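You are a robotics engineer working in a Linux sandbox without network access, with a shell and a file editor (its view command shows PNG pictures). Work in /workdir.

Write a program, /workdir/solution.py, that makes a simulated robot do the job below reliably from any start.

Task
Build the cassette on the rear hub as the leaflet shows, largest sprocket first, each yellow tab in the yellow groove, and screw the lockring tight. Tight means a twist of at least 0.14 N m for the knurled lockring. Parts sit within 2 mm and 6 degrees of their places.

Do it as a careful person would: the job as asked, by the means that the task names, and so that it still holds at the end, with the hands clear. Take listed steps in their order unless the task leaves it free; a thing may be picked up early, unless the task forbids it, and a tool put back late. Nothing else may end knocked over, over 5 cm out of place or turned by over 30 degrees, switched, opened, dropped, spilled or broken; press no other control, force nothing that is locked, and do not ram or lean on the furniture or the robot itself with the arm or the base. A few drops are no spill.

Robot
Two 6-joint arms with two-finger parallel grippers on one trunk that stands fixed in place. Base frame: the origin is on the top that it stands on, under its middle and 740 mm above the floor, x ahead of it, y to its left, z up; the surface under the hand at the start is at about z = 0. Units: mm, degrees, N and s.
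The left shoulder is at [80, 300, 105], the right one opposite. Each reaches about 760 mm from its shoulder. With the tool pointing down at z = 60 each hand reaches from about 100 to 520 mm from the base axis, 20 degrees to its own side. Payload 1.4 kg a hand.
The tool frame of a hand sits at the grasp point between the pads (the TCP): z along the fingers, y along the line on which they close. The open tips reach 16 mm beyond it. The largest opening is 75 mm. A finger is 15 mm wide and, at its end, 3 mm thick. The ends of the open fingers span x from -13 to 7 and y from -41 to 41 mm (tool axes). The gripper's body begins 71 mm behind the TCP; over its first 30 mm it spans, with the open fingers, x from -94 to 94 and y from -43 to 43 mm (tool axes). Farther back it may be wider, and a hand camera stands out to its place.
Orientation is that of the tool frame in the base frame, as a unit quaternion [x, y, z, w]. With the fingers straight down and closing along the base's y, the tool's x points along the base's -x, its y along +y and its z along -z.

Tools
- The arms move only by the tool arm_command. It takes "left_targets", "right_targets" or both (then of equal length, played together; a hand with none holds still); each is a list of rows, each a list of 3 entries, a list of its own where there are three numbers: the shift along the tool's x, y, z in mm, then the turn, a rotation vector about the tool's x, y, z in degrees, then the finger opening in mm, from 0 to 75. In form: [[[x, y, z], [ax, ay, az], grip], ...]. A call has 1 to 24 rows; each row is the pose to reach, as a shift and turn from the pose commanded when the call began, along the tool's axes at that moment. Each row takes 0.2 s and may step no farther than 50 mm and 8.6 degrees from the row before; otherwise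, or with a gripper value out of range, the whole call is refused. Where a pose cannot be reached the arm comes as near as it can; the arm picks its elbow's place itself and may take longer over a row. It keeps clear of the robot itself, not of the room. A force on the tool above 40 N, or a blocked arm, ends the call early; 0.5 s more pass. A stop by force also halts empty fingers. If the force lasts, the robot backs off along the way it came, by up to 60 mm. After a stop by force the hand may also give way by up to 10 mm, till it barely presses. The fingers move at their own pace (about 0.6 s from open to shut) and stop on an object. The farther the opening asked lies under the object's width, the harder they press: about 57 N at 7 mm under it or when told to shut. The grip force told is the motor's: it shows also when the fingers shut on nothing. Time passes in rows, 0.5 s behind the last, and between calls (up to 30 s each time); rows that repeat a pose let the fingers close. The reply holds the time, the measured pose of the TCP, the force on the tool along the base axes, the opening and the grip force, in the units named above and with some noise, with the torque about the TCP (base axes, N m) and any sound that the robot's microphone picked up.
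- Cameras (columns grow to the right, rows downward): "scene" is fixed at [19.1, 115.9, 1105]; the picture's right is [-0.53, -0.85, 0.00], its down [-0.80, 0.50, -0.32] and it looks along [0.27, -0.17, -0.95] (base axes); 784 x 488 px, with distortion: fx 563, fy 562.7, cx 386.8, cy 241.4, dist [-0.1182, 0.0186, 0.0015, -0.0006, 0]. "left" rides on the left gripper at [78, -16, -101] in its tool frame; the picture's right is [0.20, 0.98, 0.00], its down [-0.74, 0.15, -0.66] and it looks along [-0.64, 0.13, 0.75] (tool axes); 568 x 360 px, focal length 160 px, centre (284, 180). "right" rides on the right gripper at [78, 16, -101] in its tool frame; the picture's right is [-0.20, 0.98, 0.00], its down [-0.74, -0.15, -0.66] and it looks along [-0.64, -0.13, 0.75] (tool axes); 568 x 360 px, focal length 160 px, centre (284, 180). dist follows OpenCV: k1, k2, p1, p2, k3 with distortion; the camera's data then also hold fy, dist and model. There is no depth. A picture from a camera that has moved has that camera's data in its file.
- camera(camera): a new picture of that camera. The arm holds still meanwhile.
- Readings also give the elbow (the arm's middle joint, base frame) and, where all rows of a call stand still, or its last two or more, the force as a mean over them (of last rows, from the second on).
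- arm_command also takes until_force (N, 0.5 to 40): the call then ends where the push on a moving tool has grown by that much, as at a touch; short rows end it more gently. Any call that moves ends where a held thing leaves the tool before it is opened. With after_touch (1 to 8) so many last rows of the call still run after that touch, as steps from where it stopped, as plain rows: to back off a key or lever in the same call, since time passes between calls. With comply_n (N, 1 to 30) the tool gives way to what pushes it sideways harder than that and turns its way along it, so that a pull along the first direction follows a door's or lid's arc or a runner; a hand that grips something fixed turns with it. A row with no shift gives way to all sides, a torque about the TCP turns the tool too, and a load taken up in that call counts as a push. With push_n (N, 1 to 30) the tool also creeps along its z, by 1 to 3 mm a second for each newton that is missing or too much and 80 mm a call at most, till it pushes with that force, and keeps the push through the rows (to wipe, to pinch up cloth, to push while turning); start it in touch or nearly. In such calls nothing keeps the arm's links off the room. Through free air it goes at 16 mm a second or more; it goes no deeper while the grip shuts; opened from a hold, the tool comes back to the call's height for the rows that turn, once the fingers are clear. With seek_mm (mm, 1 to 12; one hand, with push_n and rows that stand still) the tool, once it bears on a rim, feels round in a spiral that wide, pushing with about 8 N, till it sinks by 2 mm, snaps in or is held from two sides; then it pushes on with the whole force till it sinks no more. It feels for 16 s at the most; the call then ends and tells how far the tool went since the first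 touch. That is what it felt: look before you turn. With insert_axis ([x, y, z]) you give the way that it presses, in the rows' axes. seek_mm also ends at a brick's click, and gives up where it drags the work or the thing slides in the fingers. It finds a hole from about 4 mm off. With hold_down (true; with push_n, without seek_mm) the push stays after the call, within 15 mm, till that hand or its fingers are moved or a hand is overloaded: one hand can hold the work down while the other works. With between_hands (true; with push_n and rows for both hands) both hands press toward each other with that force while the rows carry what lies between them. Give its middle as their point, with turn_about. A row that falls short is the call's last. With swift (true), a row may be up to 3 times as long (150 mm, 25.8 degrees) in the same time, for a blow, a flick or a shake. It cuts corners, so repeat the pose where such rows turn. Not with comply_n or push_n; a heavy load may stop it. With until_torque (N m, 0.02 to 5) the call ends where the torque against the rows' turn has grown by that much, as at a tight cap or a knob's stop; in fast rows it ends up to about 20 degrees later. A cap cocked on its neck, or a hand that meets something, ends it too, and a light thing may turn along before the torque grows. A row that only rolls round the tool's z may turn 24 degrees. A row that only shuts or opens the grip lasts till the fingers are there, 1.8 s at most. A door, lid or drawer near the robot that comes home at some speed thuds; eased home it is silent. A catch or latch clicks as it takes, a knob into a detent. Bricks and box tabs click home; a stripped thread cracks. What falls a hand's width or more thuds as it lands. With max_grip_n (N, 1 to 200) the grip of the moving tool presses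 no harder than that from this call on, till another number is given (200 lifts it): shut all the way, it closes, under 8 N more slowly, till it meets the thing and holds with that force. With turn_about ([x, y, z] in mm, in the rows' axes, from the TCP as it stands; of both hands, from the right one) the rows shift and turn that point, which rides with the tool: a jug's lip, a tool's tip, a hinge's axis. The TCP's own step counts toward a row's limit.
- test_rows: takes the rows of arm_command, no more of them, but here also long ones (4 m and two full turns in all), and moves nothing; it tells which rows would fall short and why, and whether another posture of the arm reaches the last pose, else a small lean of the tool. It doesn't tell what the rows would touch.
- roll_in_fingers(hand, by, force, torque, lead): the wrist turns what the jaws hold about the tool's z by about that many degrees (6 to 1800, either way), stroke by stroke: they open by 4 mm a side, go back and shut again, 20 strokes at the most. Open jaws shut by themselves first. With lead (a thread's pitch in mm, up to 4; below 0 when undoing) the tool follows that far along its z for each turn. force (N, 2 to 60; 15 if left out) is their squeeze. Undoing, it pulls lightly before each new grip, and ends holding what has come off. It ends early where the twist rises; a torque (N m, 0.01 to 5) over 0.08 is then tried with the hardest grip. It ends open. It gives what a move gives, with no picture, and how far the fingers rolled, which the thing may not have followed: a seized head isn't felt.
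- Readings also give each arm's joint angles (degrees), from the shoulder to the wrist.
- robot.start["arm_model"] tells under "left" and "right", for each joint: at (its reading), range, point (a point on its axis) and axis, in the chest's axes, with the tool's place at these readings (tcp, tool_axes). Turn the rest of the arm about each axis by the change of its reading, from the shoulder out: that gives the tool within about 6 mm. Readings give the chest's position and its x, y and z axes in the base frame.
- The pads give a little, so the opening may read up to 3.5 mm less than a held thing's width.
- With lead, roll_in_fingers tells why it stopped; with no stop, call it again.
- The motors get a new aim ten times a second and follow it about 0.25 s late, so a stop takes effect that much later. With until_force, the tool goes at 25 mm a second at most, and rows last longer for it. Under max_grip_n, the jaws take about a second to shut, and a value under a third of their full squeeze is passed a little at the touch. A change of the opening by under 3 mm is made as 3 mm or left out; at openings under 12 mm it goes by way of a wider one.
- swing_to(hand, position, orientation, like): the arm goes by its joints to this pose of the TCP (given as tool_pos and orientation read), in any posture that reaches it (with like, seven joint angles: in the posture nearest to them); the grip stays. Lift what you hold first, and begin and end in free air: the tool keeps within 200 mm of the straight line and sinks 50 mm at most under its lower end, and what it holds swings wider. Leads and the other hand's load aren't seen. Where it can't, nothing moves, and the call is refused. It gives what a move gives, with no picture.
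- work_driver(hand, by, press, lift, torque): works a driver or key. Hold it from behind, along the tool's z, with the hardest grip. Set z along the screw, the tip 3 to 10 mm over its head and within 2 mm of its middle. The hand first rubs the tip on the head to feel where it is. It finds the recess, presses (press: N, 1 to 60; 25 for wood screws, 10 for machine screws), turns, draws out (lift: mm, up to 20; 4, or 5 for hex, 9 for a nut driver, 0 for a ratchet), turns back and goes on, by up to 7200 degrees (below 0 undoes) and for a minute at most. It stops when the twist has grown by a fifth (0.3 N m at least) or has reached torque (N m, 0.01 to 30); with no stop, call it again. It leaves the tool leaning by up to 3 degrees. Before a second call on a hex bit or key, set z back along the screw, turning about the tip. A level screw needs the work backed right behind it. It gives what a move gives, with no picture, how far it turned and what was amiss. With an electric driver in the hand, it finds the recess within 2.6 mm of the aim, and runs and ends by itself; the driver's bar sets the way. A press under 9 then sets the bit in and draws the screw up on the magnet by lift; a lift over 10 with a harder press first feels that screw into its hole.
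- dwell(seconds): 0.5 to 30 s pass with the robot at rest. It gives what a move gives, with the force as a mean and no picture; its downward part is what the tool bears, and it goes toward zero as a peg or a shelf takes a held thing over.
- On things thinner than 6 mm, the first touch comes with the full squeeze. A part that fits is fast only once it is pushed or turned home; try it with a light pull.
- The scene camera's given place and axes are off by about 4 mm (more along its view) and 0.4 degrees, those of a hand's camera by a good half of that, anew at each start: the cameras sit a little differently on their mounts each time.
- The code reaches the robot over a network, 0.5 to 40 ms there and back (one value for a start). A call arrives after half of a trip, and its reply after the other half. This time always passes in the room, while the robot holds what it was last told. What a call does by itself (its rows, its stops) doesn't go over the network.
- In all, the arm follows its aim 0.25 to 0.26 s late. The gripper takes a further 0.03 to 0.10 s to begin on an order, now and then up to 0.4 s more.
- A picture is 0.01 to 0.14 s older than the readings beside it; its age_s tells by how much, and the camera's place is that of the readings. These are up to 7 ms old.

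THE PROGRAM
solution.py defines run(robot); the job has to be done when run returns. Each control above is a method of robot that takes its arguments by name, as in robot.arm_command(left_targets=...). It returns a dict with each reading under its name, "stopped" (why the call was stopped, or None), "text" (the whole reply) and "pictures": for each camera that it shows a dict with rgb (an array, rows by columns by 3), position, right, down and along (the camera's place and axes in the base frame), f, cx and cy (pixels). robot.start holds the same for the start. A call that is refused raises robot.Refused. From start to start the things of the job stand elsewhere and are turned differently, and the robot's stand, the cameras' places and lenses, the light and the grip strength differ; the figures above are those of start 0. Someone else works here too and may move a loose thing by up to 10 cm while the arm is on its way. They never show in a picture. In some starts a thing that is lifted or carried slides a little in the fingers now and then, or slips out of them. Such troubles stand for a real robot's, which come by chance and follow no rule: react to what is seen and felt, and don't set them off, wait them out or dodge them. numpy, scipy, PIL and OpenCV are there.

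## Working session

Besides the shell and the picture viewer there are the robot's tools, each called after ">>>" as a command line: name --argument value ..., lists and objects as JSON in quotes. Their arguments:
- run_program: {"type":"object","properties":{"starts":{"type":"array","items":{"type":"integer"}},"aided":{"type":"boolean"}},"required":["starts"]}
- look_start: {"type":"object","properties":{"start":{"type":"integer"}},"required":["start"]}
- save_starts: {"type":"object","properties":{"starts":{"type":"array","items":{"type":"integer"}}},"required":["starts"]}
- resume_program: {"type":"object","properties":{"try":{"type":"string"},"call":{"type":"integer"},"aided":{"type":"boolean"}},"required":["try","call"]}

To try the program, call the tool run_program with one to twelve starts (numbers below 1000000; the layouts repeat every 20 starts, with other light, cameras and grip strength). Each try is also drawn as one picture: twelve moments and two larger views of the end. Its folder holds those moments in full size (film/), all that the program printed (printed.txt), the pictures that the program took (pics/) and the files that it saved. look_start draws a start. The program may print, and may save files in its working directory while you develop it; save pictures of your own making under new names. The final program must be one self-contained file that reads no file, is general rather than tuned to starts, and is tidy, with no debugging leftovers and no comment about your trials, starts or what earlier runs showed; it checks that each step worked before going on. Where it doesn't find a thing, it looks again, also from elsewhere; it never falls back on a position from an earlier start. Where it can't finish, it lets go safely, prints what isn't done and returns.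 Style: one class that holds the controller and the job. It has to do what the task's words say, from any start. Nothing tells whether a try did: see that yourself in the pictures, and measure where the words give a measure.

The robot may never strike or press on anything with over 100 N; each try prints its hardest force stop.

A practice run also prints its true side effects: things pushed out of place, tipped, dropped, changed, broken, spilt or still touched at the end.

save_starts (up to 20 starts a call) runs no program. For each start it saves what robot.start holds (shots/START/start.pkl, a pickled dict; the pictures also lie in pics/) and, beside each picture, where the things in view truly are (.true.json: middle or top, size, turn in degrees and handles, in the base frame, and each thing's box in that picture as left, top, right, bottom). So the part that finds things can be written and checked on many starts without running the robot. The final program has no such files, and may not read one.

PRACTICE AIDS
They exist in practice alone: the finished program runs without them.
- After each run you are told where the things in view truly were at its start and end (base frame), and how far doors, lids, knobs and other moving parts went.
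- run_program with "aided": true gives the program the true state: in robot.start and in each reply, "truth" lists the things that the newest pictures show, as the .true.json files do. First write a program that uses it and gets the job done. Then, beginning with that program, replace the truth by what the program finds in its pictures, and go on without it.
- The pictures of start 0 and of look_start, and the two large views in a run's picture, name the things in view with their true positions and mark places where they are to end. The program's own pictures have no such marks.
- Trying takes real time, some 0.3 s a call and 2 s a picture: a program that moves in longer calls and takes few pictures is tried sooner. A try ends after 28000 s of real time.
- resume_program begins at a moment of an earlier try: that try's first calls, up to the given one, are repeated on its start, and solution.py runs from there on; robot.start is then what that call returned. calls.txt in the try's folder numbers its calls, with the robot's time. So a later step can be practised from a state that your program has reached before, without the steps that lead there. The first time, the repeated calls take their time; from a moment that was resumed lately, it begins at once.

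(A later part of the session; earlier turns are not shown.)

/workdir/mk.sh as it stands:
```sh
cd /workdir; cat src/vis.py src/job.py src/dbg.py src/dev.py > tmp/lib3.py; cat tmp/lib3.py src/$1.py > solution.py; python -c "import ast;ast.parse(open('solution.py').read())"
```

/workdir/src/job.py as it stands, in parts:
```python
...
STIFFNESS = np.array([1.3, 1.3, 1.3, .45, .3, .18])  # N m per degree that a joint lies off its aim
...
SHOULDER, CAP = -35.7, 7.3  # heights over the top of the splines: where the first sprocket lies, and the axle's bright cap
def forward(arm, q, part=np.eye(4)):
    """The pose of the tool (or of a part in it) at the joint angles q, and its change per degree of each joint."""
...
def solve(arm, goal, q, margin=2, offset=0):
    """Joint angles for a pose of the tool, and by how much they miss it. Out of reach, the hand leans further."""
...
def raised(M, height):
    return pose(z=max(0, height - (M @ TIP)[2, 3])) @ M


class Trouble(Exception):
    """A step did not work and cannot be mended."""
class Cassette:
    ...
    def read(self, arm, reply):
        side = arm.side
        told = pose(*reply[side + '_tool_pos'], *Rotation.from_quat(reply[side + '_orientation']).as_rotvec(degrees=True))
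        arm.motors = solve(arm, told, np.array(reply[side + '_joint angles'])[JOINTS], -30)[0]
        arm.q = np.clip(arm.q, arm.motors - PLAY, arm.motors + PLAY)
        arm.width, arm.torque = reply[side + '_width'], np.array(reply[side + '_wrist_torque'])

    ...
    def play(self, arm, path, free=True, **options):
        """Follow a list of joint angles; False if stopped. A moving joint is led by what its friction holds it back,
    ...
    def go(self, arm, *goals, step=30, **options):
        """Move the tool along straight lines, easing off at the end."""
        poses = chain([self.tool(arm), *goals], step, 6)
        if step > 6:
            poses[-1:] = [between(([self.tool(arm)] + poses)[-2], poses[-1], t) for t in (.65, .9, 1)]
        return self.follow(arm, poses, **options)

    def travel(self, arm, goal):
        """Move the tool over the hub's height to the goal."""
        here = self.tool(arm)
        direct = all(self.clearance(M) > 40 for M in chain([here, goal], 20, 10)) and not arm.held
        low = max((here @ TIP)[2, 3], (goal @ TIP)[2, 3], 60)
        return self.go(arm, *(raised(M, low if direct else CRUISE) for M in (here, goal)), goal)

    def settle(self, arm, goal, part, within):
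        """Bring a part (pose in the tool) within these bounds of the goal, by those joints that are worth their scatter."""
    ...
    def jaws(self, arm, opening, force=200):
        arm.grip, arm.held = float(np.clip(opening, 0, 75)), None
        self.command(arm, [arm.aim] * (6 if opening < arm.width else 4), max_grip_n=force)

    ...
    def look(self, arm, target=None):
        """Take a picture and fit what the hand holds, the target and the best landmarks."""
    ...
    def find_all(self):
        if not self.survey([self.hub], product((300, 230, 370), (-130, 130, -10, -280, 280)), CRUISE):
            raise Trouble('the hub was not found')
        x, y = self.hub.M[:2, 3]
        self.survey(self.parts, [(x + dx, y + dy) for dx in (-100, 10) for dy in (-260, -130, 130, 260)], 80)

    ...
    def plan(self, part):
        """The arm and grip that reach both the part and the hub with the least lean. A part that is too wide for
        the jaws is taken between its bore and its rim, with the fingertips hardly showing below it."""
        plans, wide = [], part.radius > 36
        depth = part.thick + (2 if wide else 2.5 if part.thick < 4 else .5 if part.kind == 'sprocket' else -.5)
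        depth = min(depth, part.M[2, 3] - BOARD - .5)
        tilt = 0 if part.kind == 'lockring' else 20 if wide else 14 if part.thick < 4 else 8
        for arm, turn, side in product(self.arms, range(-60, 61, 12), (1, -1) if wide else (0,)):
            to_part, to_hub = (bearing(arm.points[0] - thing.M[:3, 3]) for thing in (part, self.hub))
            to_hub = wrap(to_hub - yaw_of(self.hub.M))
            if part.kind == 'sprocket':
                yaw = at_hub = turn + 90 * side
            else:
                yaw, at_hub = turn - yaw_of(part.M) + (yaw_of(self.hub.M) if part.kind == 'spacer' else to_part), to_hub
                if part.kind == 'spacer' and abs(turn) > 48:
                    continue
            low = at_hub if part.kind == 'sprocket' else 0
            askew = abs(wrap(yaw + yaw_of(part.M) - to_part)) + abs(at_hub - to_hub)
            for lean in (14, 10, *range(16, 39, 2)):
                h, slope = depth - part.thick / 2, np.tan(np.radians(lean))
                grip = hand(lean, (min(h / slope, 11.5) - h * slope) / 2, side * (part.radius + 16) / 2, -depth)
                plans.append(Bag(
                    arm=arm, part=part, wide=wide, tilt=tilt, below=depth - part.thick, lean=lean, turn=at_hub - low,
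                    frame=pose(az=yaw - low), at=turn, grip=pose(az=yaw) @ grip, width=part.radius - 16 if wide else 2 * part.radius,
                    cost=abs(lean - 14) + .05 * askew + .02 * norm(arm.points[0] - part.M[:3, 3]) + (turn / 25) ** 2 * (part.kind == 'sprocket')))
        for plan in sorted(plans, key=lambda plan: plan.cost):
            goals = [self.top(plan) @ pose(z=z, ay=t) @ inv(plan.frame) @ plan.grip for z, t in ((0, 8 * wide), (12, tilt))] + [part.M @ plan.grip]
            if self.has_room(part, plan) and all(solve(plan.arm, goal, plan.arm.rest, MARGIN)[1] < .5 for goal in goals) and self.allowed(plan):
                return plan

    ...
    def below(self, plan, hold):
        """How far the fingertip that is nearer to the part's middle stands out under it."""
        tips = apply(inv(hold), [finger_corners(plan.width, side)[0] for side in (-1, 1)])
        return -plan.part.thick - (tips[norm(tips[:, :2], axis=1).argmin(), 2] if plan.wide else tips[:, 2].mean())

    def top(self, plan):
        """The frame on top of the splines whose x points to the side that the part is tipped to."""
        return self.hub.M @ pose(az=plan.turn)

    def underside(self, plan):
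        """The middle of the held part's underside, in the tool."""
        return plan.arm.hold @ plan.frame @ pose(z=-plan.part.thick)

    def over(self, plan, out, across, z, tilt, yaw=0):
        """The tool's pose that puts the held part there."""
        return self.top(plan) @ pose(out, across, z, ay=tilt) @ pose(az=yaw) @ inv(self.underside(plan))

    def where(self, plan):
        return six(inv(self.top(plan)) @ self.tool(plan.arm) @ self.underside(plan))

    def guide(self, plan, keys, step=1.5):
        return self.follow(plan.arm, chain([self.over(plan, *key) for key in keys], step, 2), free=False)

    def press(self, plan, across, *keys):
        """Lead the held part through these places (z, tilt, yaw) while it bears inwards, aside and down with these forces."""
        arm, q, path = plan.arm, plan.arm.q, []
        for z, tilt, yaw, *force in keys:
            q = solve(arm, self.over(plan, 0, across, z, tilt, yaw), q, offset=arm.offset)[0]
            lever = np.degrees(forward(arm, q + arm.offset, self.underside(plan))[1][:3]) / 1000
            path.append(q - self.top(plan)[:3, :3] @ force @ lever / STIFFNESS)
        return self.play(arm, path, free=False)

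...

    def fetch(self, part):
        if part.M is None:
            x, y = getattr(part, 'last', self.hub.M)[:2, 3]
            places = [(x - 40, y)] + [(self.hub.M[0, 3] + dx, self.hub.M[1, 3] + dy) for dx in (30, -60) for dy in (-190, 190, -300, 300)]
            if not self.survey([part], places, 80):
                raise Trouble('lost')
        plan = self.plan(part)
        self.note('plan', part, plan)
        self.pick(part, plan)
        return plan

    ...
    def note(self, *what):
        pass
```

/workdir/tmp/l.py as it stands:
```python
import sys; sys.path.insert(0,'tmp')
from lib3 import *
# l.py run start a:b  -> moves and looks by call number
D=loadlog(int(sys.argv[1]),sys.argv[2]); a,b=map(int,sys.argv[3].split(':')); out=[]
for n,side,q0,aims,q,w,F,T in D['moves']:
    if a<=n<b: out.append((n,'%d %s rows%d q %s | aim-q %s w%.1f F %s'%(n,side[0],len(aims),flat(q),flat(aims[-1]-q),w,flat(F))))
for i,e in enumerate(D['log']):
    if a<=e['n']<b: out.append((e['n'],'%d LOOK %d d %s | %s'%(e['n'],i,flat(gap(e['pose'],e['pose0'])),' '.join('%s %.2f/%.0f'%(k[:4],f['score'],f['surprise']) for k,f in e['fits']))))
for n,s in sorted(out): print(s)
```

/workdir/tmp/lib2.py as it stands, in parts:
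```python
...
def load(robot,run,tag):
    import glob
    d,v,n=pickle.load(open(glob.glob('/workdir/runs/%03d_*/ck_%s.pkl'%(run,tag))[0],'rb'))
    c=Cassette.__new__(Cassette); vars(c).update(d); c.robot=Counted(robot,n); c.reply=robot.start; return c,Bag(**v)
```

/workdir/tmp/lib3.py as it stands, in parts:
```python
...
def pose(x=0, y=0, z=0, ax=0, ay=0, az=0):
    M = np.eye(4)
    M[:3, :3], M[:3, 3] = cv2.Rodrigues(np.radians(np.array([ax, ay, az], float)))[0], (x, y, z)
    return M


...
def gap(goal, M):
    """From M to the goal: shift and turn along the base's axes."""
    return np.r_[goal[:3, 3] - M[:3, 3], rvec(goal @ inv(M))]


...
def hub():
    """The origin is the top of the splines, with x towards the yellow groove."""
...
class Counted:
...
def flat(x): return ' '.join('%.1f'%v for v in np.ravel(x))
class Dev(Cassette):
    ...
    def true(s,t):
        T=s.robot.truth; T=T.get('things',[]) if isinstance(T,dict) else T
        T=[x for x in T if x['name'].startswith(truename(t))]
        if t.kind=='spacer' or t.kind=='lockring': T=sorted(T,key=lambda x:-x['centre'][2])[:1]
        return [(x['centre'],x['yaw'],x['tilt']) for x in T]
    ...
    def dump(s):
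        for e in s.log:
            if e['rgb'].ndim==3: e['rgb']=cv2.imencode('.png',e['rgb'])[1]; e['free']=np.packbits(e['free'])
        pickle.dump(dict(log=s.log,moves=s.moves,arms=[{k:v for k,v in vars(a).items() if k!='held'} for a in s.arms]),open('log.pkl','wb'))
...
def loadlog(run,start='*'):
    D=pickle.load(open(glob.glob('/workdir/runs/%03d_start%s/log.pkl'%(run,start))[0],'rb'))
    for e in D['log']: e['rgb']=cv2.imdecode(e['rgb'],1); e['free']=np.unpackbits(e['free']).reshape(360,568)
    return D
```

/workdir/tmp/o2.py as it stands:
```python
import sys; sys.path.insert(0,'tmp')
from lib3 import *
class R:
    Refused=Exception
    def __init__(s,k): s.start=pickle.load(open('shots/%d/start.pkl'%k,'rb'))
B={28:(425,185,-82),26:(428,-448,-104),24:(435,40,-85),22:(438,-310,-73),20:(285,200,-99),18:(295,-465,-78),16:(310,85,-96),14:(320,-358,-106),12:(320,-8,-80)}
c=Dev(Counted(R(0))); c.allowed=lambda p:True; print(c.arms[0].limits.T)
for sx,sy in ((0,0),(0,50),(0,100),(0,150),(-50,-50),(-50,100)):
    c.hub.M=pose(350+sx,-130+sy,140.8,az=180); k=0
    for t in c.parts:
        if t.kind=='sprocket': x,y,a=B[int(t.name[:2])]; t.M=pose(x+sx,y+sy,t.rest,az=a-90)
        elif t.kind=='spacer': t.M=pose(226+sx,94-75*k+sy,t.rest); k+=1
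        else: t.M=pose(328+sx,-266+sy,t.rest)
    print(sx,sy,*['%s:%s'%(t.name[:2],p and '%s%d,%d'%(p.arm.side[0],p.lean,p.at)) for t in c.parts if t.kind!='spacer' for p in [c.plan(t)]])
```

```bash
cd /workdir && python - <<'E'
import re
s=open('src/job.py').read()
s=s.replace("""            low = at_hub if part.kind == 'sprocket' else 0
""","""            dip = min((-62, -20, 20, 62), key=lambda a: abs(a - turn)) if part.kind == 'sprocket' else at_hub
""")
s=s.replace("lean=lean, turn=at_hub - low,","lean=lean, turn=dip,").replace("frame=pose(az=yaw - low)","frame=pose(az=yaw - at_hub + dip)")
s=s.replace("range(-60, 61, 12), (1, -1) if wide","range(-60, 61, 10), (1, -1) if wide").replace("abs(turn) > 48","abs(turn) > 45")
s=s.replace("(turn / 25) ** 2 * (part.kind == 'sprocket')","(((turn - dip) / 15) ** 2 + abs(dip) / 30) * (part.kind == 'sprocket')")
s=s.replace("tilt = 0 if part.kind == 'lockring' else 20 if wide else 14 if part.thick < 4 else 8","tilt = 0 if part.kind == 'lockring' else 20 if wide else 14 if part.thick < 4 else 10")
s=s.replace("(2 if wide else 2.5","(1.5 if wide else 2.5")
open('src/job.py','w').write(s)
E
cat > src/y9.py <<'E'
class T(Dev):
    def tr(s,a):
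        c,y,t=s.true(a)[0]; return '(%s y%d t%d)'%(' '.join('%d'%round(v) for v in np.array(c)-s.H),y+90,t)
    def lead(s,plan,*keys):
        arm, q, path = plan.arm, plan.arm.q, []
        for out, across, z, tilt, yaw, *force in keys:
            q = solve(arm, s.over(plan, out, across, z, tilt, yaw), q, offset=arm.offset)[0]
            lever = np.degrees(forward(arm, q + arm.offset, s.underside(plan))[1][:3]) / 1000
            path.append(q - s.top(plan)[:3, :3] @ force @ lever / STIFFNESS)
        return s.play(arm, path, free=False)
    def trial(s,plan,sd,D,P,W):
        arm, tilt = plan.arm, plan.tilt
        q = solve(arm, s.over(plan, 3.5, 2.5*sd, 4, tilt), arm.q, offset=arm.offset)[0] + arm.offset
        lift = np.eye(6)[1] / forward(arm, q, s.underside(plan))[1][2, 1]
        start = forward(arm, q + 4 * lift, s.underside(plan))[0]
        s.go(arm, start @ inv(s.underside(plan)), step=4)
        s.look(arm, s.hub)
        s.settle(arm, start, s.underside(plan), (1, .8, 2, 2, 2, 1))
        s.play(arm, [arm.q - lift * (s.where(plan)[2] - 2.5) * k / 4 for k in range(1, 5)], free=False)
        w=s.where(plan); print('s%d D%g P%g W%g'%(sd,D,P,W),'dn',flat(w[:3]),end=' ')
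        s.lead(plan, *np.linspace((w[0],w[1],3.5,tilt,0,0,0,1),(2,2.5*sd,3.5,tilt,0,P,0,D),4))
        print('| pull',flat(s.where(plan)[:3]),end=' ')
        s.lead(plan, *[(1.5,v*sd,3,tilt,W*(-1)**(k//2),P,0,D) for k,v in enumerate(np.linspace(2,-2.5,10))])
        print('| sw',flat(s.where(plan)[:3]),end=' ')
        s.lead(plan, *[(1,v*sd,2,tilt,W*(-1)**(k//2)*(k<6),P,0,D) for k,v in enumerate((-1.5,-.5,.5,1.5,1,.5,0))])
        s.look(arm, s.hub)
        print('| bk',flat(s.where(plan)),end=' ')
        s.lead(plan, *np.linspace((1,0,1,tilt,0,2.5,0,D),(0,0,0,7,0,2,0,D),7))
        s.look(arm, s.hub)
        print('| lev',flat(s.where(plan)),s.tr(plan.part),'p%.1f'%s.below(plan,arm.hold))
        out, aside, z, roll, tilt, _=s.where(plan)
        s.guide(plan, [(out, aside, z, tilt), (out, aside, 5, tilt), (2, aside, 8, plan.tilt)], 3)
def run(robot):
    c=T(Counted(robot))
    try:
        c.find_all(); H=c.hub.M; c.H=np.array([50*round(H[0,3]/50)+.3,50*round((H[1,3]+130)/50)-130-.2,141.7])
        part=c.parts[0]; part.seat=SHOULDER+1.8; plan=c.fetch(part); arm=plan.arm
        c.travel(arm, c.over(plan, 0, 0, 32, plan.tilt)); c.look(arm, c.hub); c.go(arm, c.over(plan, 1, 0, 14, plan.tilt), step=10); print('dip',plan.turn)
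        for sd,D,P,W in ((1,1.5,3,1.5),(-1,1.5,3,1.5),(1,2.5,3,0),(-1,2.5,3,0),(1,2.5,4,2.5),(-1,2.5,4,2.5)): c.trial(plan,sd,D,P,W)
    except Trouble as e: print('TROUBLE',e)
    finally: c.dump()
E
sh mk.sh y9; python tmp/o2.py 2>&1 | tail -40 | cut -c1-260
```

```text
[[-148.  -88.   30.  -88.    2. -118.]
 [ 173.  118.  175.   88.  178.  118.]]
0 0 28:l28,40 26:r14,-60 24:r24,-10 22:r14,-60 20:l28,40 18:r14,-60 16:r14,30 14:r14,20 12:r14,20 lo:r14,0
0 50 28:l20,40 26:r14,-60 24:l20,40 22:r14,-60 20:l20,40 18:r14,-60 16:r14,30 14:r14,20 12:r14,20 lo:r14,0
0 100 28:l14,30 26:r14,-30 24:l14,30 22:r14,-30 20:l14,30 18:r14,60 16:l14,-30 14:r14,30 12:l16,-20 lo:r14,-10
0 150 28:l14,30 26:r14,-30 24:l14,30 22:r14,-30 20:l14,30 18:r14,-30 16:l14,-20 14:r14,30 12:l14,-20 lo:r16,-10
-50 -50 28:r20,-60 26:r14,-60 24:r14,-30 22:r14,60 20:r14,-20 18:r14,30 16:r14,30 14:r14,20 12:r14,20 lo:r14,0
-50 100 28:l14,30 26:r14,-30 24:l14,30 22:r14,-30 20:l14,30 18:r14,-30 16:l14,-20 14:r14,30 12:l14,-20 lo:r14,-10
```

>>> run_program --starts '[5,3,1]' --aided true

```text
start 5: the program ran to its end; ended at 78 s after 43 calls; force stops 0; side effects: none; picture: runs/042_start5/film.png
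truly, at the start (base frame, mm): twenty eight tooth sprocket middle [425.0, 235.0, 17.0], turned -82.0 degrees; cassette spacer middle [226.0, 144.0, 17.0], turned -90.0 degrees; twenty six tooth sprocket middle [428.0, -398.0, 17.0], turned -104.0 degrees; cassette spacer middle [226.0, 69.0, 17.0], turned -90.0 degrees; twenty four tooth sprocket middle [435.0, 90.0, 17.0], turned -85.0 degrees; cassette spacer middle [226.0, -6.0, 17.0], turned -90.0 degrees; twenty two tooth sprocket middle [438.0, -260.0, 17.0], turned -73.0 degrees; cassette spacer middle [226.0, -81.0, 17.0], turned -90.0 degrees; twenty tooth sprocket middle [285.0, 250.0, 17.0], turned -99.0 degrees; cassette spacer middle [226.0, -156.0, 17.0], turned -90.0 degrees; eighteen tooth sprocket middle [295.0, -415.0, 17.0], turned -78.0 degrees; cassette spacer middle [226.0, -231.0, 17.0], turned -90.0 degrees; sixteen tooth sprocket middle [310.0, 135.0, 17.0], turned -96.0 degrees; cassette spacer middle [226.0, -306.0, 17.0], turned -90.0 degrees; fourteen tooth sprocket middle [320.0, -308.0, 17.0], turned -106.0 degrees; twelve tooth sprocket middle [320.0, 42.0, 18.0], turned -80.0 degrees
truly, at the end (base frame, mm): twenty eight tooth sprocket middle [294.0, -47.0, 56.0], turned -135.0 degrees; twenty six tooth sprocket middle [428.0, -398.0, 17.0], turned -104.0 degrees; cassette spacer middle [226.0, 69.0, 17.0], turned -90.0 degrees; twenty four tooth sprocket middle [435.0, 90.0, 17.0], turned -85.0 degrees; cassette spacer middle [226.0, -6.0, 17.0], turned -90.0 degrees; twenty two tooth sprocket middle [438.0, -260.0, 17.0], turned -73.0 degrees; cassette spacer middle [226.0, -81.0, 17.0], turned -90.0 degrees; twenty tooth sprocket middle [285.0, 250.0, 17.0], turned -99.0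 degrees; cassette spacer middle [226.0, -156.0, 17.0], turned -90.0 degrees; eighteen tooth sprocket middle [295.0, -415.0, 17.0], turned -78.0 degrees; cassette spacer middle [226.0, -231.0, 17.0], turned -90.0 degrees; sixteen tooth sprocket middle [310.0, 135.0, 17.0], turned -96.0 degrees; cassette spacer middle [226.0, -306.0, 17.0], turned -90.0 degrees; fourteen tooth sprocket middle [320.0, -308.0, 17.0], turned -106.0 degrees; twelve tooth sprocket middle [320.0, 42.0, 18.0], turned -80.0 degrees; knurled lockring middle [331.0, -186.0, 15.0], turned -20.0 degrees
# 32 28-tooth sprocket ('left', 22, 30) 425.7 228.8 17.8
 grip w-1.8 p1.6;  STOP 43 stopped in row 18 (left hand): the held thing left the tool; the commanded pose is now the measured one
TROUBLE it slipped out of the fingers

start 3: the program ran to its end; ended at 193 s after 137 calls; force stops 0; side effects: cog is still touched; picture: runs/042_start3/film.png
truly, at the start (base frame, mm): twenty eight tooth sprocket middle [425.0, 185.0, 17.0], turned -82.0 degrees; cassette spacer middle [226.0, 94.0, 17.0], turned -90.0 degrees; twenty six tooth sprocket middle [428.0, -448.0, 17.0], turned -104.0 degrees; cassette spacer middle [226.0, 19.0, 17.0], turned -90.0 degrees; twenty four tooth sprocket middle [435.0, 40.0, 17.0], turned -85.0 degrees; cassette spacer middle [226.0, -56.0, 17.0], turned -90.0 degrees; twenty two tooth sprocket middle [438.0, -310.0, 17.0], turned -73.0 degrees; cassette spacer middle [226.0, -131.0, 17.0], turned -90.0 degrees; twenty tooth sprocket middle [285.0, 200.0, 17.0], turned -99.0 degrees; cassette spacer middle [226.0, -206.0, 17.0], turned -90.0 degrees; eighteen tooth sprocket middle [295.0, -465.0, 17.0], turned -78.0 degrees; cassette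 spacer middle [226.0, -281.0, 17.0], turned -90.0 degrees; sixteen tooth sprocket middle [310.0, 85.0, 17.0], turned -96.0 degrees; cassette spacer middle [226.0, -356.0, 17.0], turned -90.0 degrees; fourteen tooth sprocket middle [320.0, -358.0, 17.0], turned -106.0 degrees; twelve tooth sprocket middle [320.0, -8.0, 18.0], turned -80.0 degrees
truly, at the end (base frame, mm): twenty eight tooth sprocket middle [343.0, -126.0, 154.0], turned -92.0 degrees; twenty six tooth sprocket middle [428.0, -448.0, 17.0], turned -104.0 degrees; cassette spacer middle [226.0, 19.0, 17.0], turned -90.0 degrees; twenty four tooth sprocket middle [435.0, 40.0, 17.0], turned -85.0 degrees; cassette spacer middle [226.0, -56.0, 17.0], turned -90.0 degrees; twenty two tooth sprocket middle [438.0, -310.0, 17.0], turned -73.0 degrees; cassette spacer middle [226.0, -131.0, 17.0], turned -90.0 degrees; twenty tooth sprocket middle [285.0, 200.0, 17.0], turned -99.0 degrees; cassette spacer middle [226.0, -206.0, 17.0], turned -90.0 degrees; eighteen tooth sprocket middle [295.0, -465.0, 17.0], turned -78.0 degrees; cassette spacer middle [226.0, -281.0, 17.0], turned -90.0 degrees; sixteen tooth sprocket middle [310.0, 85.0, 17.0], turned -96.0 degrees; cassette spacer middle [226.0, -356.0, 17.0], turned -90.0 degrees; fourteen tooth sprocket middle [320.0, -358.0, 17.0], turned -106.0 degrees; knurled lockring middle [341.0, -249.0, 15.0], turned 124.0 degrees; rear hub middle [351.0, -130.0, 79.0], turned -90.0 degrees
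# 32 28-tooth sprocket ('left', 30, 40) 425.3 175.0 17.8
 grip w-1.0 p1.3;dip 20
s1 D1.5 P3 W1.5 dn 3.2 4.3 3.7 | pull -2.8 3.5 2.2 | sw -4.2 -1.6 1.8 | bk 1.5 0.9 1.5 -2.5 18.3 0.3 | lev 0.0 -0.3 -1.1 -2.6 5.5 0.2 (0 0 -1 y0 t6) p-0.4
s-1 D1.5 P3 W1.5 dn 3.3 -1.6 3.3 | pull -1.7 -0.6 1.0 | sw -2.6 -0.6 0.2 | bk 0.7 0.3 0.9 0.5 19.0 0.4 | lev -0.0 -0.1 -0.7 -0.1 6.4 -0.2 (0 0 -1 y0 t6) p-0.5
s1 D2.5 P3 W0 dn 2.2 2.8 3.2 | pull -1.9 1.3 2.1 | sw -2.7 0.3 0.5 | bk 1.8 2.3 1.0 -8.9 16.5 1.1 | lev 0.3 3.0 2.0 -8.4 5.3 0.4 (0 -1 0 y-1 t9) p1.9
s-1 D2.5 P3 W0 dn 3.5 -2.0 1.1 | pull -6.9 -4.6 -1.9 | sw -10.4 0.1 0.3 | bk -8.7 0.7 2.4 0.1 22.0 1.1 | lev -9.3 1.1 -4.7 0.1 6.5 0.6 (5 7 3 y-1 t9) p-6.9
s1 D2.5 P4 W2.5 dn 2.9 2.8 0.5 | pull -5.0 -0.9 -6.0 | sw -4.4 -2.4 -5.5 | bk -1.4 1.6 -5.5 -0.9 17.7 -0.2 | lev -0.4 -0.2 -9.2 -0.7 5.8 -0.8 (-4 5 -1 y-3 t10) p-8.2
s-1 D2.5 P4 W2.5 dn 2.9 -2.2 -0.8 | pull -10.0 -4.2 -3.3 | sw -13.2 -0.5 -1.7 | bk -9.5 -1.1 -0.5 0.9 21.1 1.2 | lev -8.6 1.3 -5.2 -0.1 5.2 0.6 (4 7 2 y-1 t8) p-6.5

start 1: the program ran to its end; ended at 224 s after 149 calls; force stops 0; side effects: cog is still touched; picture: runs/042_start1/film.png
truly, at the start (base frame, mm): twenty eight tooth sprocket middle [425.0, 285.0, 17.0], turned -82.0 degrees; cassette spacer middle [226.0, 194.0, 17.0], turned -90.0 degrees; twenty six tooth sprocket middle [428.0, -348.0, 17.0], turned -104.0 degrees; cassette spacer middle [226.0, 119.0, 17.0], turned -90.0 degrees; twenty four tooth sprocket middle [435.0, 140.0, 17.0], turned -85.0 degrees; cassette spacer middle [226.0, 44.0, 17.0], turned -90.0 degrees; twenty two tooth sprocket middle [438.0, -210.0, 17.0], turned -73.0 degrees; cassette spacer middle [226.0, -31.0, 17.0], turned -90.0 degrees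; twenty tooth sprocket middle [285.0, 300.0, 17.0], turned -99.0 degrees; cassette spacer middle [226.0, -106.0, 17.0], turned -90.0 degrees; eighteen tooth sprocket middle [295.0, -365.0, 17.0], turned -78.0 degrees; cassette spacer middle [226.0, -181.0, 17.0], turned -90.0 degrees; sixteen tooth sprocket middle [310.0, 185.0, 17.0], turned -96.0 degrees; cassette spacer middle [226.0, -256.0, 17.0], turned -90.0 degrees; fourteen tooth sprocket middle [320.0, -258.0, 17.0], turned -106.0 degrees; twelve tooth sprocket middle [320.0, 92.0, 18.0], turned -80.0 degrees
truly, at the end (base frame, mm): twenty eight tooth sprocket middle [350.0, -30.0, 146.0], turned -89.0 degrees; twenty six tooth sprocket middle [428.0, -348.0, 17.0], turned -104.0 degrees; cassette spacer middle [226.0, 119.0, 17.0], turned -90.0 degrees; twenty four tooth sprocket middle [435.0, 140.0, 17.0], turned -85.0 degrees; cassette spacer middle [226.0, 44.0, 17.0], turned -90.0 degrees; twenty two tooth sprocket middle [438.0, -210.0, 17.0], turned -73.0 degrees; cassette spacer middle [226.0, -31.0, 17.0], turned -90.0 degrees; twenty tooth sprocket middle [285.0, 300.0, 17.0], turned -99.0 degrees; cassette spacer middle [226.0, -106.0, 17.0], turned -90.0 degrees; eighteen tooth sprocket middle [295.0, -365.0, 17.0], turned -78.0 degrees; cassette spacer middle [226.0, -181.0, 17.0], turned -90.0 degrees; sixteen tooth sprocket middle [310.0, 185.0, 17.0], turned -96.0 degrees; cassette spacer middle [226.0, -256.0, 17.0], turned -90.0 degrees; fourteen tooth sprocket middle [320.0, -258.0, 17.0], turned -106.0 degrees; knurled lockring middle [282.0, -178.0, 15.0], turned 91.0 degrees; rear hub middle [351.0, -30.0, 79.0], turned -90.0 degrees
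# 48 28-tooth sprocket ('left', 14, 40) 426.9 286.5 17.8
 grip w0.0 p1.5;dip 20
s1 D1.5 P3 W1.5 dn 1.8 2.2 3.7 | pull -2.3 -0.7 3.4 | sw -3.8 -2.9 1.4 | bk 0.6 -0.7 1.4 -0.6 19.6 0.2 | lev -0.1 -1.1 1.2 0.1 6.6 0.2 (0 0 1 y0 t6) p1.1
s-1 D1.5 P3 W1.5 dn 3.3 -3.0 3.6 | pull -0.4 -3.5 2.2 | sw -1.8 -1.5 0.5 | bk 0.7 -0.9 1.2 0.4 19.6 0.7 | lev -0.3 -0.7 1.1 -0.2 6.7 0.4 (0 0 1 y0 t7) p1.1
s1 D2.5 P3 W0 dn 2.4 2.1 3.8 | pull -0.8 0.7 3.2 | sw -1.0 -2.5 1.6 | bk 1.6 -0.4 2.1 0.2 19.6 0.3 | lev -0.3 -0.6 0.9 0.1 6.8 0.2 (0 0 1 y0 t7) p1.1
s-1 D2.5 P3 W0 dn 2.8 -1.5 3.9 | pull -1.3 -2.4 1.3 | sw -1.3 -1.6 1.1 | bk 1.8 -0.4 2.0 0.1 19.9 -0.1 | lev -0.3 -0.2 0.9 -0.1 6.5 0.4 (1 0 1 y0 t6) p1.1
s1 D2.5 P4 W2.5 dn 2.3 1.1 2.7 | pull -1.5 -1.4 0.7 | sw -1.4 -2.1 1.1 | bk 1.9 -0.3 1.7 0.1 19.3 0.9 | lev -0.2 -0.4 1.0 0.1 6.5 0.5 (1 0 1 y0 t6) p1.1
s-1 D2.5 P4 W2.5 dn 3.7 -3.9 2.2 | pull -1.4 -2.0 0.8 | sw -1.3 -1.5 0.8 | bk 1.9 -0.5 1.8 0.7 19.5 0.6 | lev -0.2 -0.3 0.9 0.0 6.6 0.2 (1 0 1 y0 t7) p1.1
```

```bash
cd /workdir && grep -l "left the tool" runs/*/printed.txt; for f in $(grep -l "left the tool" runs/*/printed.txt); do echo == $f; grep -B1 "left the tool" $f | cut -c1-200; done; for f in runs/03[0-9]*/printed.txt runs/04*/printed.txt; do echo $f $(grep -c "grip w" $f); done | tr '\n' ' '; python tmp/l.py 42 5 36:45; tail -5 runs/042_start5/calls.txt | cut -c1-300
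```

```text
runs/030_start2/printed.txt
runs/035_start0/printed.txt
runs/035_start2/printed.txt
runs/036_start0/printed.txt
runs/038_start2/printed.txt
runs/042_start5/printed.txt
== runs/030_start2/printed.txt
# 126 spacer ('left', 14, -44) 223.8 167.9 18.5
 gripped w39.6/40.5 -0.2 -0.1 -0.1 0.0 -0.7 -0.6;  STOP 141 stopped in row 6 (left hand): the held thing left the tool; the commanded pose is now the measured one
== runs/035_start0/printed.txt
# 29 28-tooth sprocket ('left', 32, 24) 421.2 180.1 17.8
 gripped w39.9/43.0 3.3 -0.8 -2.8 -1.4 -0.1 -3.6;  STOP 37 stopped in row 4 (left hand): the held thing left the tool; the commanded pose is now the measured one
--
# 41 28-tooth sprocket ('left', 32, 24) 411.5 174.7 17.8
 gripped w39.9/43.0 4.4 -0.9 -3.3 -2.4 0.2 -3.5;  STOP 58 stopped in row 15 (left hand): the held thing left the tool; the commanded pose is now the measured one
== runs/035_start2/printed.txt
# 40 28-tooth sprocket ('left', 14, 12) 423.2 331.7 17.8
 gripped w41.4/43.0 -0.7 -0.9 -0.0 -0.1 -0.0 -0.0;  STOP 50 stopped in row 3 (left hand): the held thing left the tool; the commanded pose is now the measured one
== runs/036_start0/printed.txt
# 168 24-tooth sprocket ('right', 16, -36) 428.5 34.5 17.9
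 gripped w33.8/34.9 0.4 1.7 -1.1 tips -1.3 -0.8;  STOP 183 stopped in row 2 (right hand): the held thing left the tool; the commanded pose is now the measured one
== runs/038_start2/printed.txt
# 308 20-tooth sprocket ('left', 14, 12) 287.4 346.1 17.8
 gripped w25.6/26.9 -0.8 2.8 -2.2 tips -2.4 -2.4;  STOP 322 stopped in row 3 (left hand): the held thing left the tool; the commanded pose is now the measured one
== runs/042_start5/printed.txt
# 32 28-tooth sprocket ('left', 22, 30) 425.7 228.8 17.8
 grip w-1.8 p1.6;  STOP 43 stopped in row 18 (left hand): the held thing left the tool; the commanded pose is now the measured one
runs/030_start2/printed.txt 0 runs/031_start0/printed.txt 0 runs/031_start2/printed.txt 0 runs/032_start2/printed.txt 0 runs/033_start2/printed.txt 0 runs/034_start2/printed.txt 0 runs/035_start0/printed.txt 0 runs/035_start2/printed.txt 0 runs/036_start0/printed.txt 2 runs/036_start2/printed.txt 1 runs/037_start0/printed.txt 0 runs/038_start0/printed.txt 0 runs/038_start2/printed.txt 1 runs/039_start2/printed.txt 0 runs/040_start1/printed.txt 1 runs/040_start3/printed.txt 1 runs/040_start5/printed.txt 1 runs/041_start1/printed.txt 1 runs/041_start3/printed.txt 2 runs/041_start5/printed.txt 1 runs/042_start1/printed.txt 1 runs/042_start3/printed.txt 1 runs/042_start5/printed.txt 1 36 LOOK 10 d 0.9 0.2 -0.3 0.1 -0.0 0.0 | 28-t 0.85/1 24-t 0.66/0 16-t 0.77/0
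37 l rows3 q 4.2 23.1 98.0 44.7 75.4 -46.3 | aim-q -0.2 0.7 0.4 -0.4 0.3 0.1 w56.0 F 0.5 0.3 0.6
38 LOOK 11 d 0.1 -0.1 -0.1 -0.2 0.0 -0.1 | 28-t 0.83/1 16-t 0.77/1 24-t 0.62/0
39 l rows1 q 4.1 23.1 97.9 44.8 75.4 -46.5 | aim-q -0.1 0.1 -0.0 -0.2 -0.1 -0.0 w56.0 F 0.2 0.5 -0.3
40 l rows6 q 4.1 23.2 97.8 44.8 75.3 -46.5 | aim-q -0.1 0.0 0.0 -0.3 0.0 -0.0 w41.4 F -0.5 -1.0 -0.1
41 LOOK 12 d -0.2 -0.2 0.1 0.0 0.1 0.1 | 28-t 0.83/1 24-t 0.68/0 16-t 0.82/1
42 l rows4 q 4.0 23.0 95.9 47.6 75.3 -46.6 | aim-q -0.1 -1.3 -0.9 0.6 -0.1 -0.1 w41.4 F 0.1 -0.4 -1.6
39 70.5 s arm_command
40 72.4 s arm_command
41 72.4 s camera
42 73.8 s arm_command
43 78.3 s arm_command
```

View /workdir/runs/042_start5/film.png

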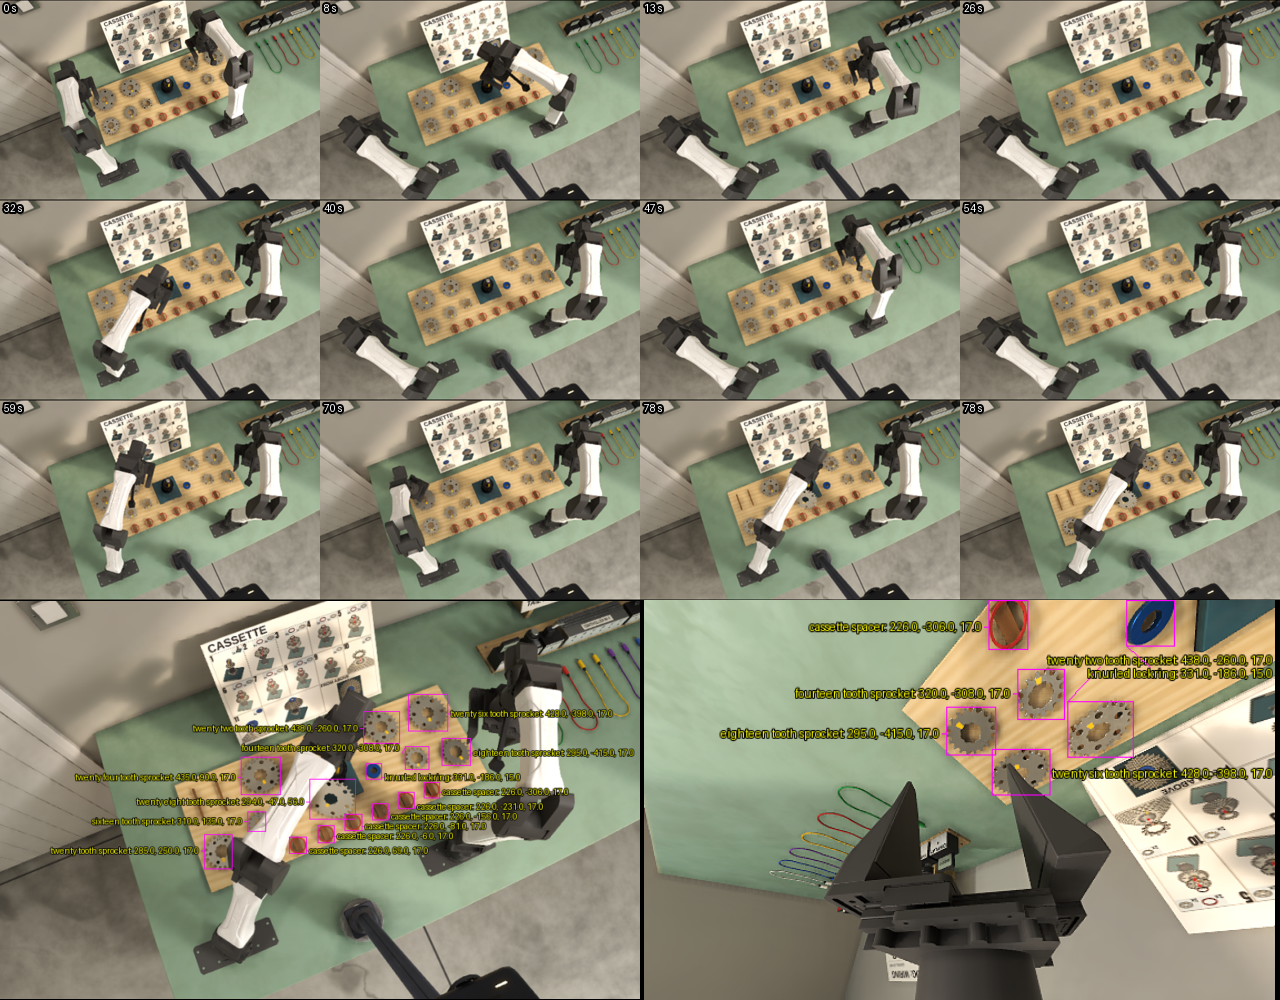

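```bash
cd /workdir && cat > tmp/sl.py <<'E'
import sys,re; sys.path.insert(0,'tmp')
from lib3 import *
for d in sorted(glob.glob('runs/0*_start*/log.pkl')):
    run,st=re.match(r'runs/(\d+)_start(\d+)',d).groups()
    if int(run)<int(sys.argv[1]): continue
    try: L=pickle.load(open(d,'rb'))['log']
    except Exception as e: continue
    out=[]
    for a,b in zip(L,L[1:]):
        if not a.get('held') and b.get('held') and a['tag'].startswith('grip'):
            cand=[M for n,M in a['things'] if n==b['held'] and M is not None]
            tool=a['pose']@inv(a['mount']); h=min((inv(tool)@M for M in cand),key=lambda h:norm(h[:3,3]))
            g=gap(b['hold'],h); out.append('%s(%s|%.0f)'%(b['held'][:2],flat(g[:3]),norm(g[3:5])))
    print(run,st,*out)
E
python tmp/sl.py 29; python - <<'E'
import sys; sys.path.insert(0,'/workdir/tmp')
import os; os.chdir('/workdir')
from lib3 import *
D=loadlog(42,5)
print([(m[0],len(m[3])) for m in D['moves'][-4:]])
E
ls runs/042_start5 runs/042_start5/pics | head -30
```

```text
029 2
030 2 28(0.1 0.1 0.1|0) sp(-0.0 -0.0 -0.0|0) 26(0.2 -0.0 0.1|0) sp(0.0 -0.0 0.0|0)
031 0 28(0.2 0.0 0.1|0) sp(0.0 -0.1 -0.0|0) 26(0.0 -0.0 0.0|1)
031 2 28(0.1 -0.1 0.0|0)
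032 2 28(0.1 -0.0 0.1|0)
033 2
034 2
035 0
035 2 28(0.1 0.0 0.0|0) sp(0.1 -0.2 0.0|0)
036 0 28(0.2 -0.1 0.0|0) sp(0.1 -0.0 -0.0|1) 26(0.0 -0.1 0.0|0) sp(0.0 -0.1 -0.1|1)
036 2 28(1.0 0.1 0.4|2) sp(0.1 -0.1 0.0|0) 26(0.1 0.1 0.1|1) sp(0.0 -0.1 0.0|0) 24(0.1 0.1 0.1|0) sp(0.1 -0.1 0.1|1)
038 0 28(0.1 -0.2 -0.0|0)
038 2 28(0.5 -0.0 0.1|2) sp(0.1 -0.1 0.0|0) 26(0.1 0.1 0.1|1) sp(0.1 -0.1 0.0|0) 24(0.2 0.1 0.0|1) sp(0.1 -0.1 0.1|0) 22(0.3 0.1 0.1|1) sp(0.1 0.1 0.0|0) 20(0.2 0.1 0.1|0)
039 2 20(0.2 0.0 0.1|0)
040 1 28(0.1 0.1 0.4|0)
040 3 28(0.0 -0.2 -0.1|1)
040 5 28(0.1 -0.0 0.6|0)
041 1 28(-0.0 0.1 0.0|0)
041 3 28(2.1 -0.0 0.6|0)
041 5 28(0.1 -0.0 0.4|0)
042 1 28(-0.1 -0.0 0.6|0)
042 3 28(2.0 -0.6 0.7|1)
042 5
[(37, 3), (39, 1), (40, 6), (42, 4)]
runs/042_start5:
calls.txt
ck_0.pkl
film
film.png
log.pkl
pics
printed.txt
solution.py

runs/042_start5/pics:
000_left.json
000_left.png
000_right.json
000_right.png
000_scene.json
000_scene.png
005_right.json
005_right.png
009_right.json
009_right.png
013_right.json
013_right.png
018_left.json
018_left.png
022_left.json
022_left.png
027_right.json
027_right.png
031_right.json
```

```bash
cd /workdir && python - <<'E'
s=open('src/job.py').read()
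a=s.index("    def press(self, plan, across"); b=s.index("    def fetch(self, part):")
s=s[:a]+'''    def press(self, plan, *keys):
        """Lead the held part through these places (out, across, z, tilt, yaw) while it bears inwards and down with these forces."""
        arm, q, path = plan.arm, plan.arm.q, []
        for *place, inwards, down in keys:
            q = solve(arm, self.over(plan, *place), q, offset=arm.offset)[0]
            lever = np.degrees(forward(arm, q + arm.offset, self.underside(plan))[1][:3]) / 1000
            path.append(q - self.top(plan)[:3, :3] @ [inwards, 0, down] @ lever / STIFFNESS)
        return self.play(arm, path, free=False)

    def hook(self, plan, side):
        """Lower the tipped part with its bore's low side outside the splines, pull it against them, sweep it
        sideways till the teeth mesh, and level it. Tells whether it then stays centred."""
        arm, tilt, k = plan.arm, plan.tilt, plan.tilt / 20
        q = solve(arm, self.over(plan, 2.3 + 1.2 * k, 2.5 * side, 4 * k, tilt), arm.q, offset=arm.offset)[0] + arm.offset
        lift = np.eye(6)[1] / forward(arm, q, self.underside(plan))[1][2, 1]
        start = forward(arm, q + 4 * lift, self.underside(plan))[0]
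        self.go(arm, start @ inv(self.underside(plan)), step=4)
        self.look(arm, self.hub)
        self.settle(arm, start, self.underside(plan), (1, .8, 2, 2, 2, 1))
        self.play(arm, [arm.q - lift * (self.where(plan)[2] - 2.5 * k) * n / 4 for n in range(1, 5)], free=False)
        self.note('down', plan.part, self.where(plan)[:3])
        self.press(plan, *np.linspace((*self.where(plan)[:2], 3.5 * k, tilt, 0, 0, 1), (2 * k, 2.5 * side, 3.5 * k, tilt, 0, 3, 1.7), 4))
        self.press(plan, *[(1.5 * k, v * side, 3 * k, tilt, 1.5 * (-1) ** (n // 2), 3, 1.7) for n, v in enumerate(np.linspace(2, -2.5, 10))])
        self.press(plan, *[(k, v * side, 2 * k, tilt, yaw, 3, 1.7) for v, yaw in zip((-1.5, -.5, .5, 1.5, 1, .5, 0), (1.5, 1.5, -1.5, -1.5, 1, 1, 0))])
        if plan.wide:
            self.press(plan, *np.linspace((k, 0, k, tilt, 0, 2.5, 1.7), (0, 0, .5, 6.8, 0, 2.5, 1.7), 7))
        else:
            self.press(plan, *np.linspace((k, 0, k, tilt, 0, 2.5, 1.7), (0, 0, -2, 0, 0, 1.5, 1.7), 7), (0, 0, -4, 0, 0, 0, 2), (0, 0, -5, 0, 0, 0, 2))
        self.look(arm, self.hub)
        out, across, z, roll, tilt, _ = self.where(plan)
        self.note('hooked', plan.part, self.where(plan), 'p%.1f' % self.below(plan, arm.hold))
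        return z < 2.2 and abs(out) < .9 and abs(across) < 1.6 and abs(roll) < 4 and tilt < 8 if plan.wide else z < -2

    def mount(self, part, plan):
        arm = plan.arm
        self.travel(arm, self.over(plan, 0, 0, 32, 0))
        self.go(arm, self.over(plan, 0, 0, 28, plan.tilt))
        self.look(arm, self.hub)
        self.go(arm, self.over(plan, 1, 0, 14, plan.tilt), step=10)
        for side in (1, -1, 1, -1, 1):
            if self.hook(plan, side):
                break
            out, across, z, _, tilt, _ = self.where(plan)
            self.guide(plan, [(out, across, z, tilt), (out, across, 5, tilt), (2, across, 8, plan.tilt)], 3)
        else:
            raise Trouble('hook')
        floor = part.seat - part.thick + self.below(plan, arm.hold)
        _, across, z, *_ = self.where(plan)
        if not plan.wide and floor < z - 3:
            self.go(arm, self.over(plan, 0, across, floor + 1, 0), step=4, free=False)
        self.jaws(arm, arm.width + 9)
        self.go(arm, raised(self.tool(arm), self.hub.M[2, 3] + 22), step=8)
        self.stack.append(part)
        self.look(arm, self.hub)
        self.note('released', part, plan)

'''+s[b:]
s=s.replace("    END = 9\n","")
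open('src/job.py','w').write(s)
E
sh mk.sh y2
```

```text
(no output)
```

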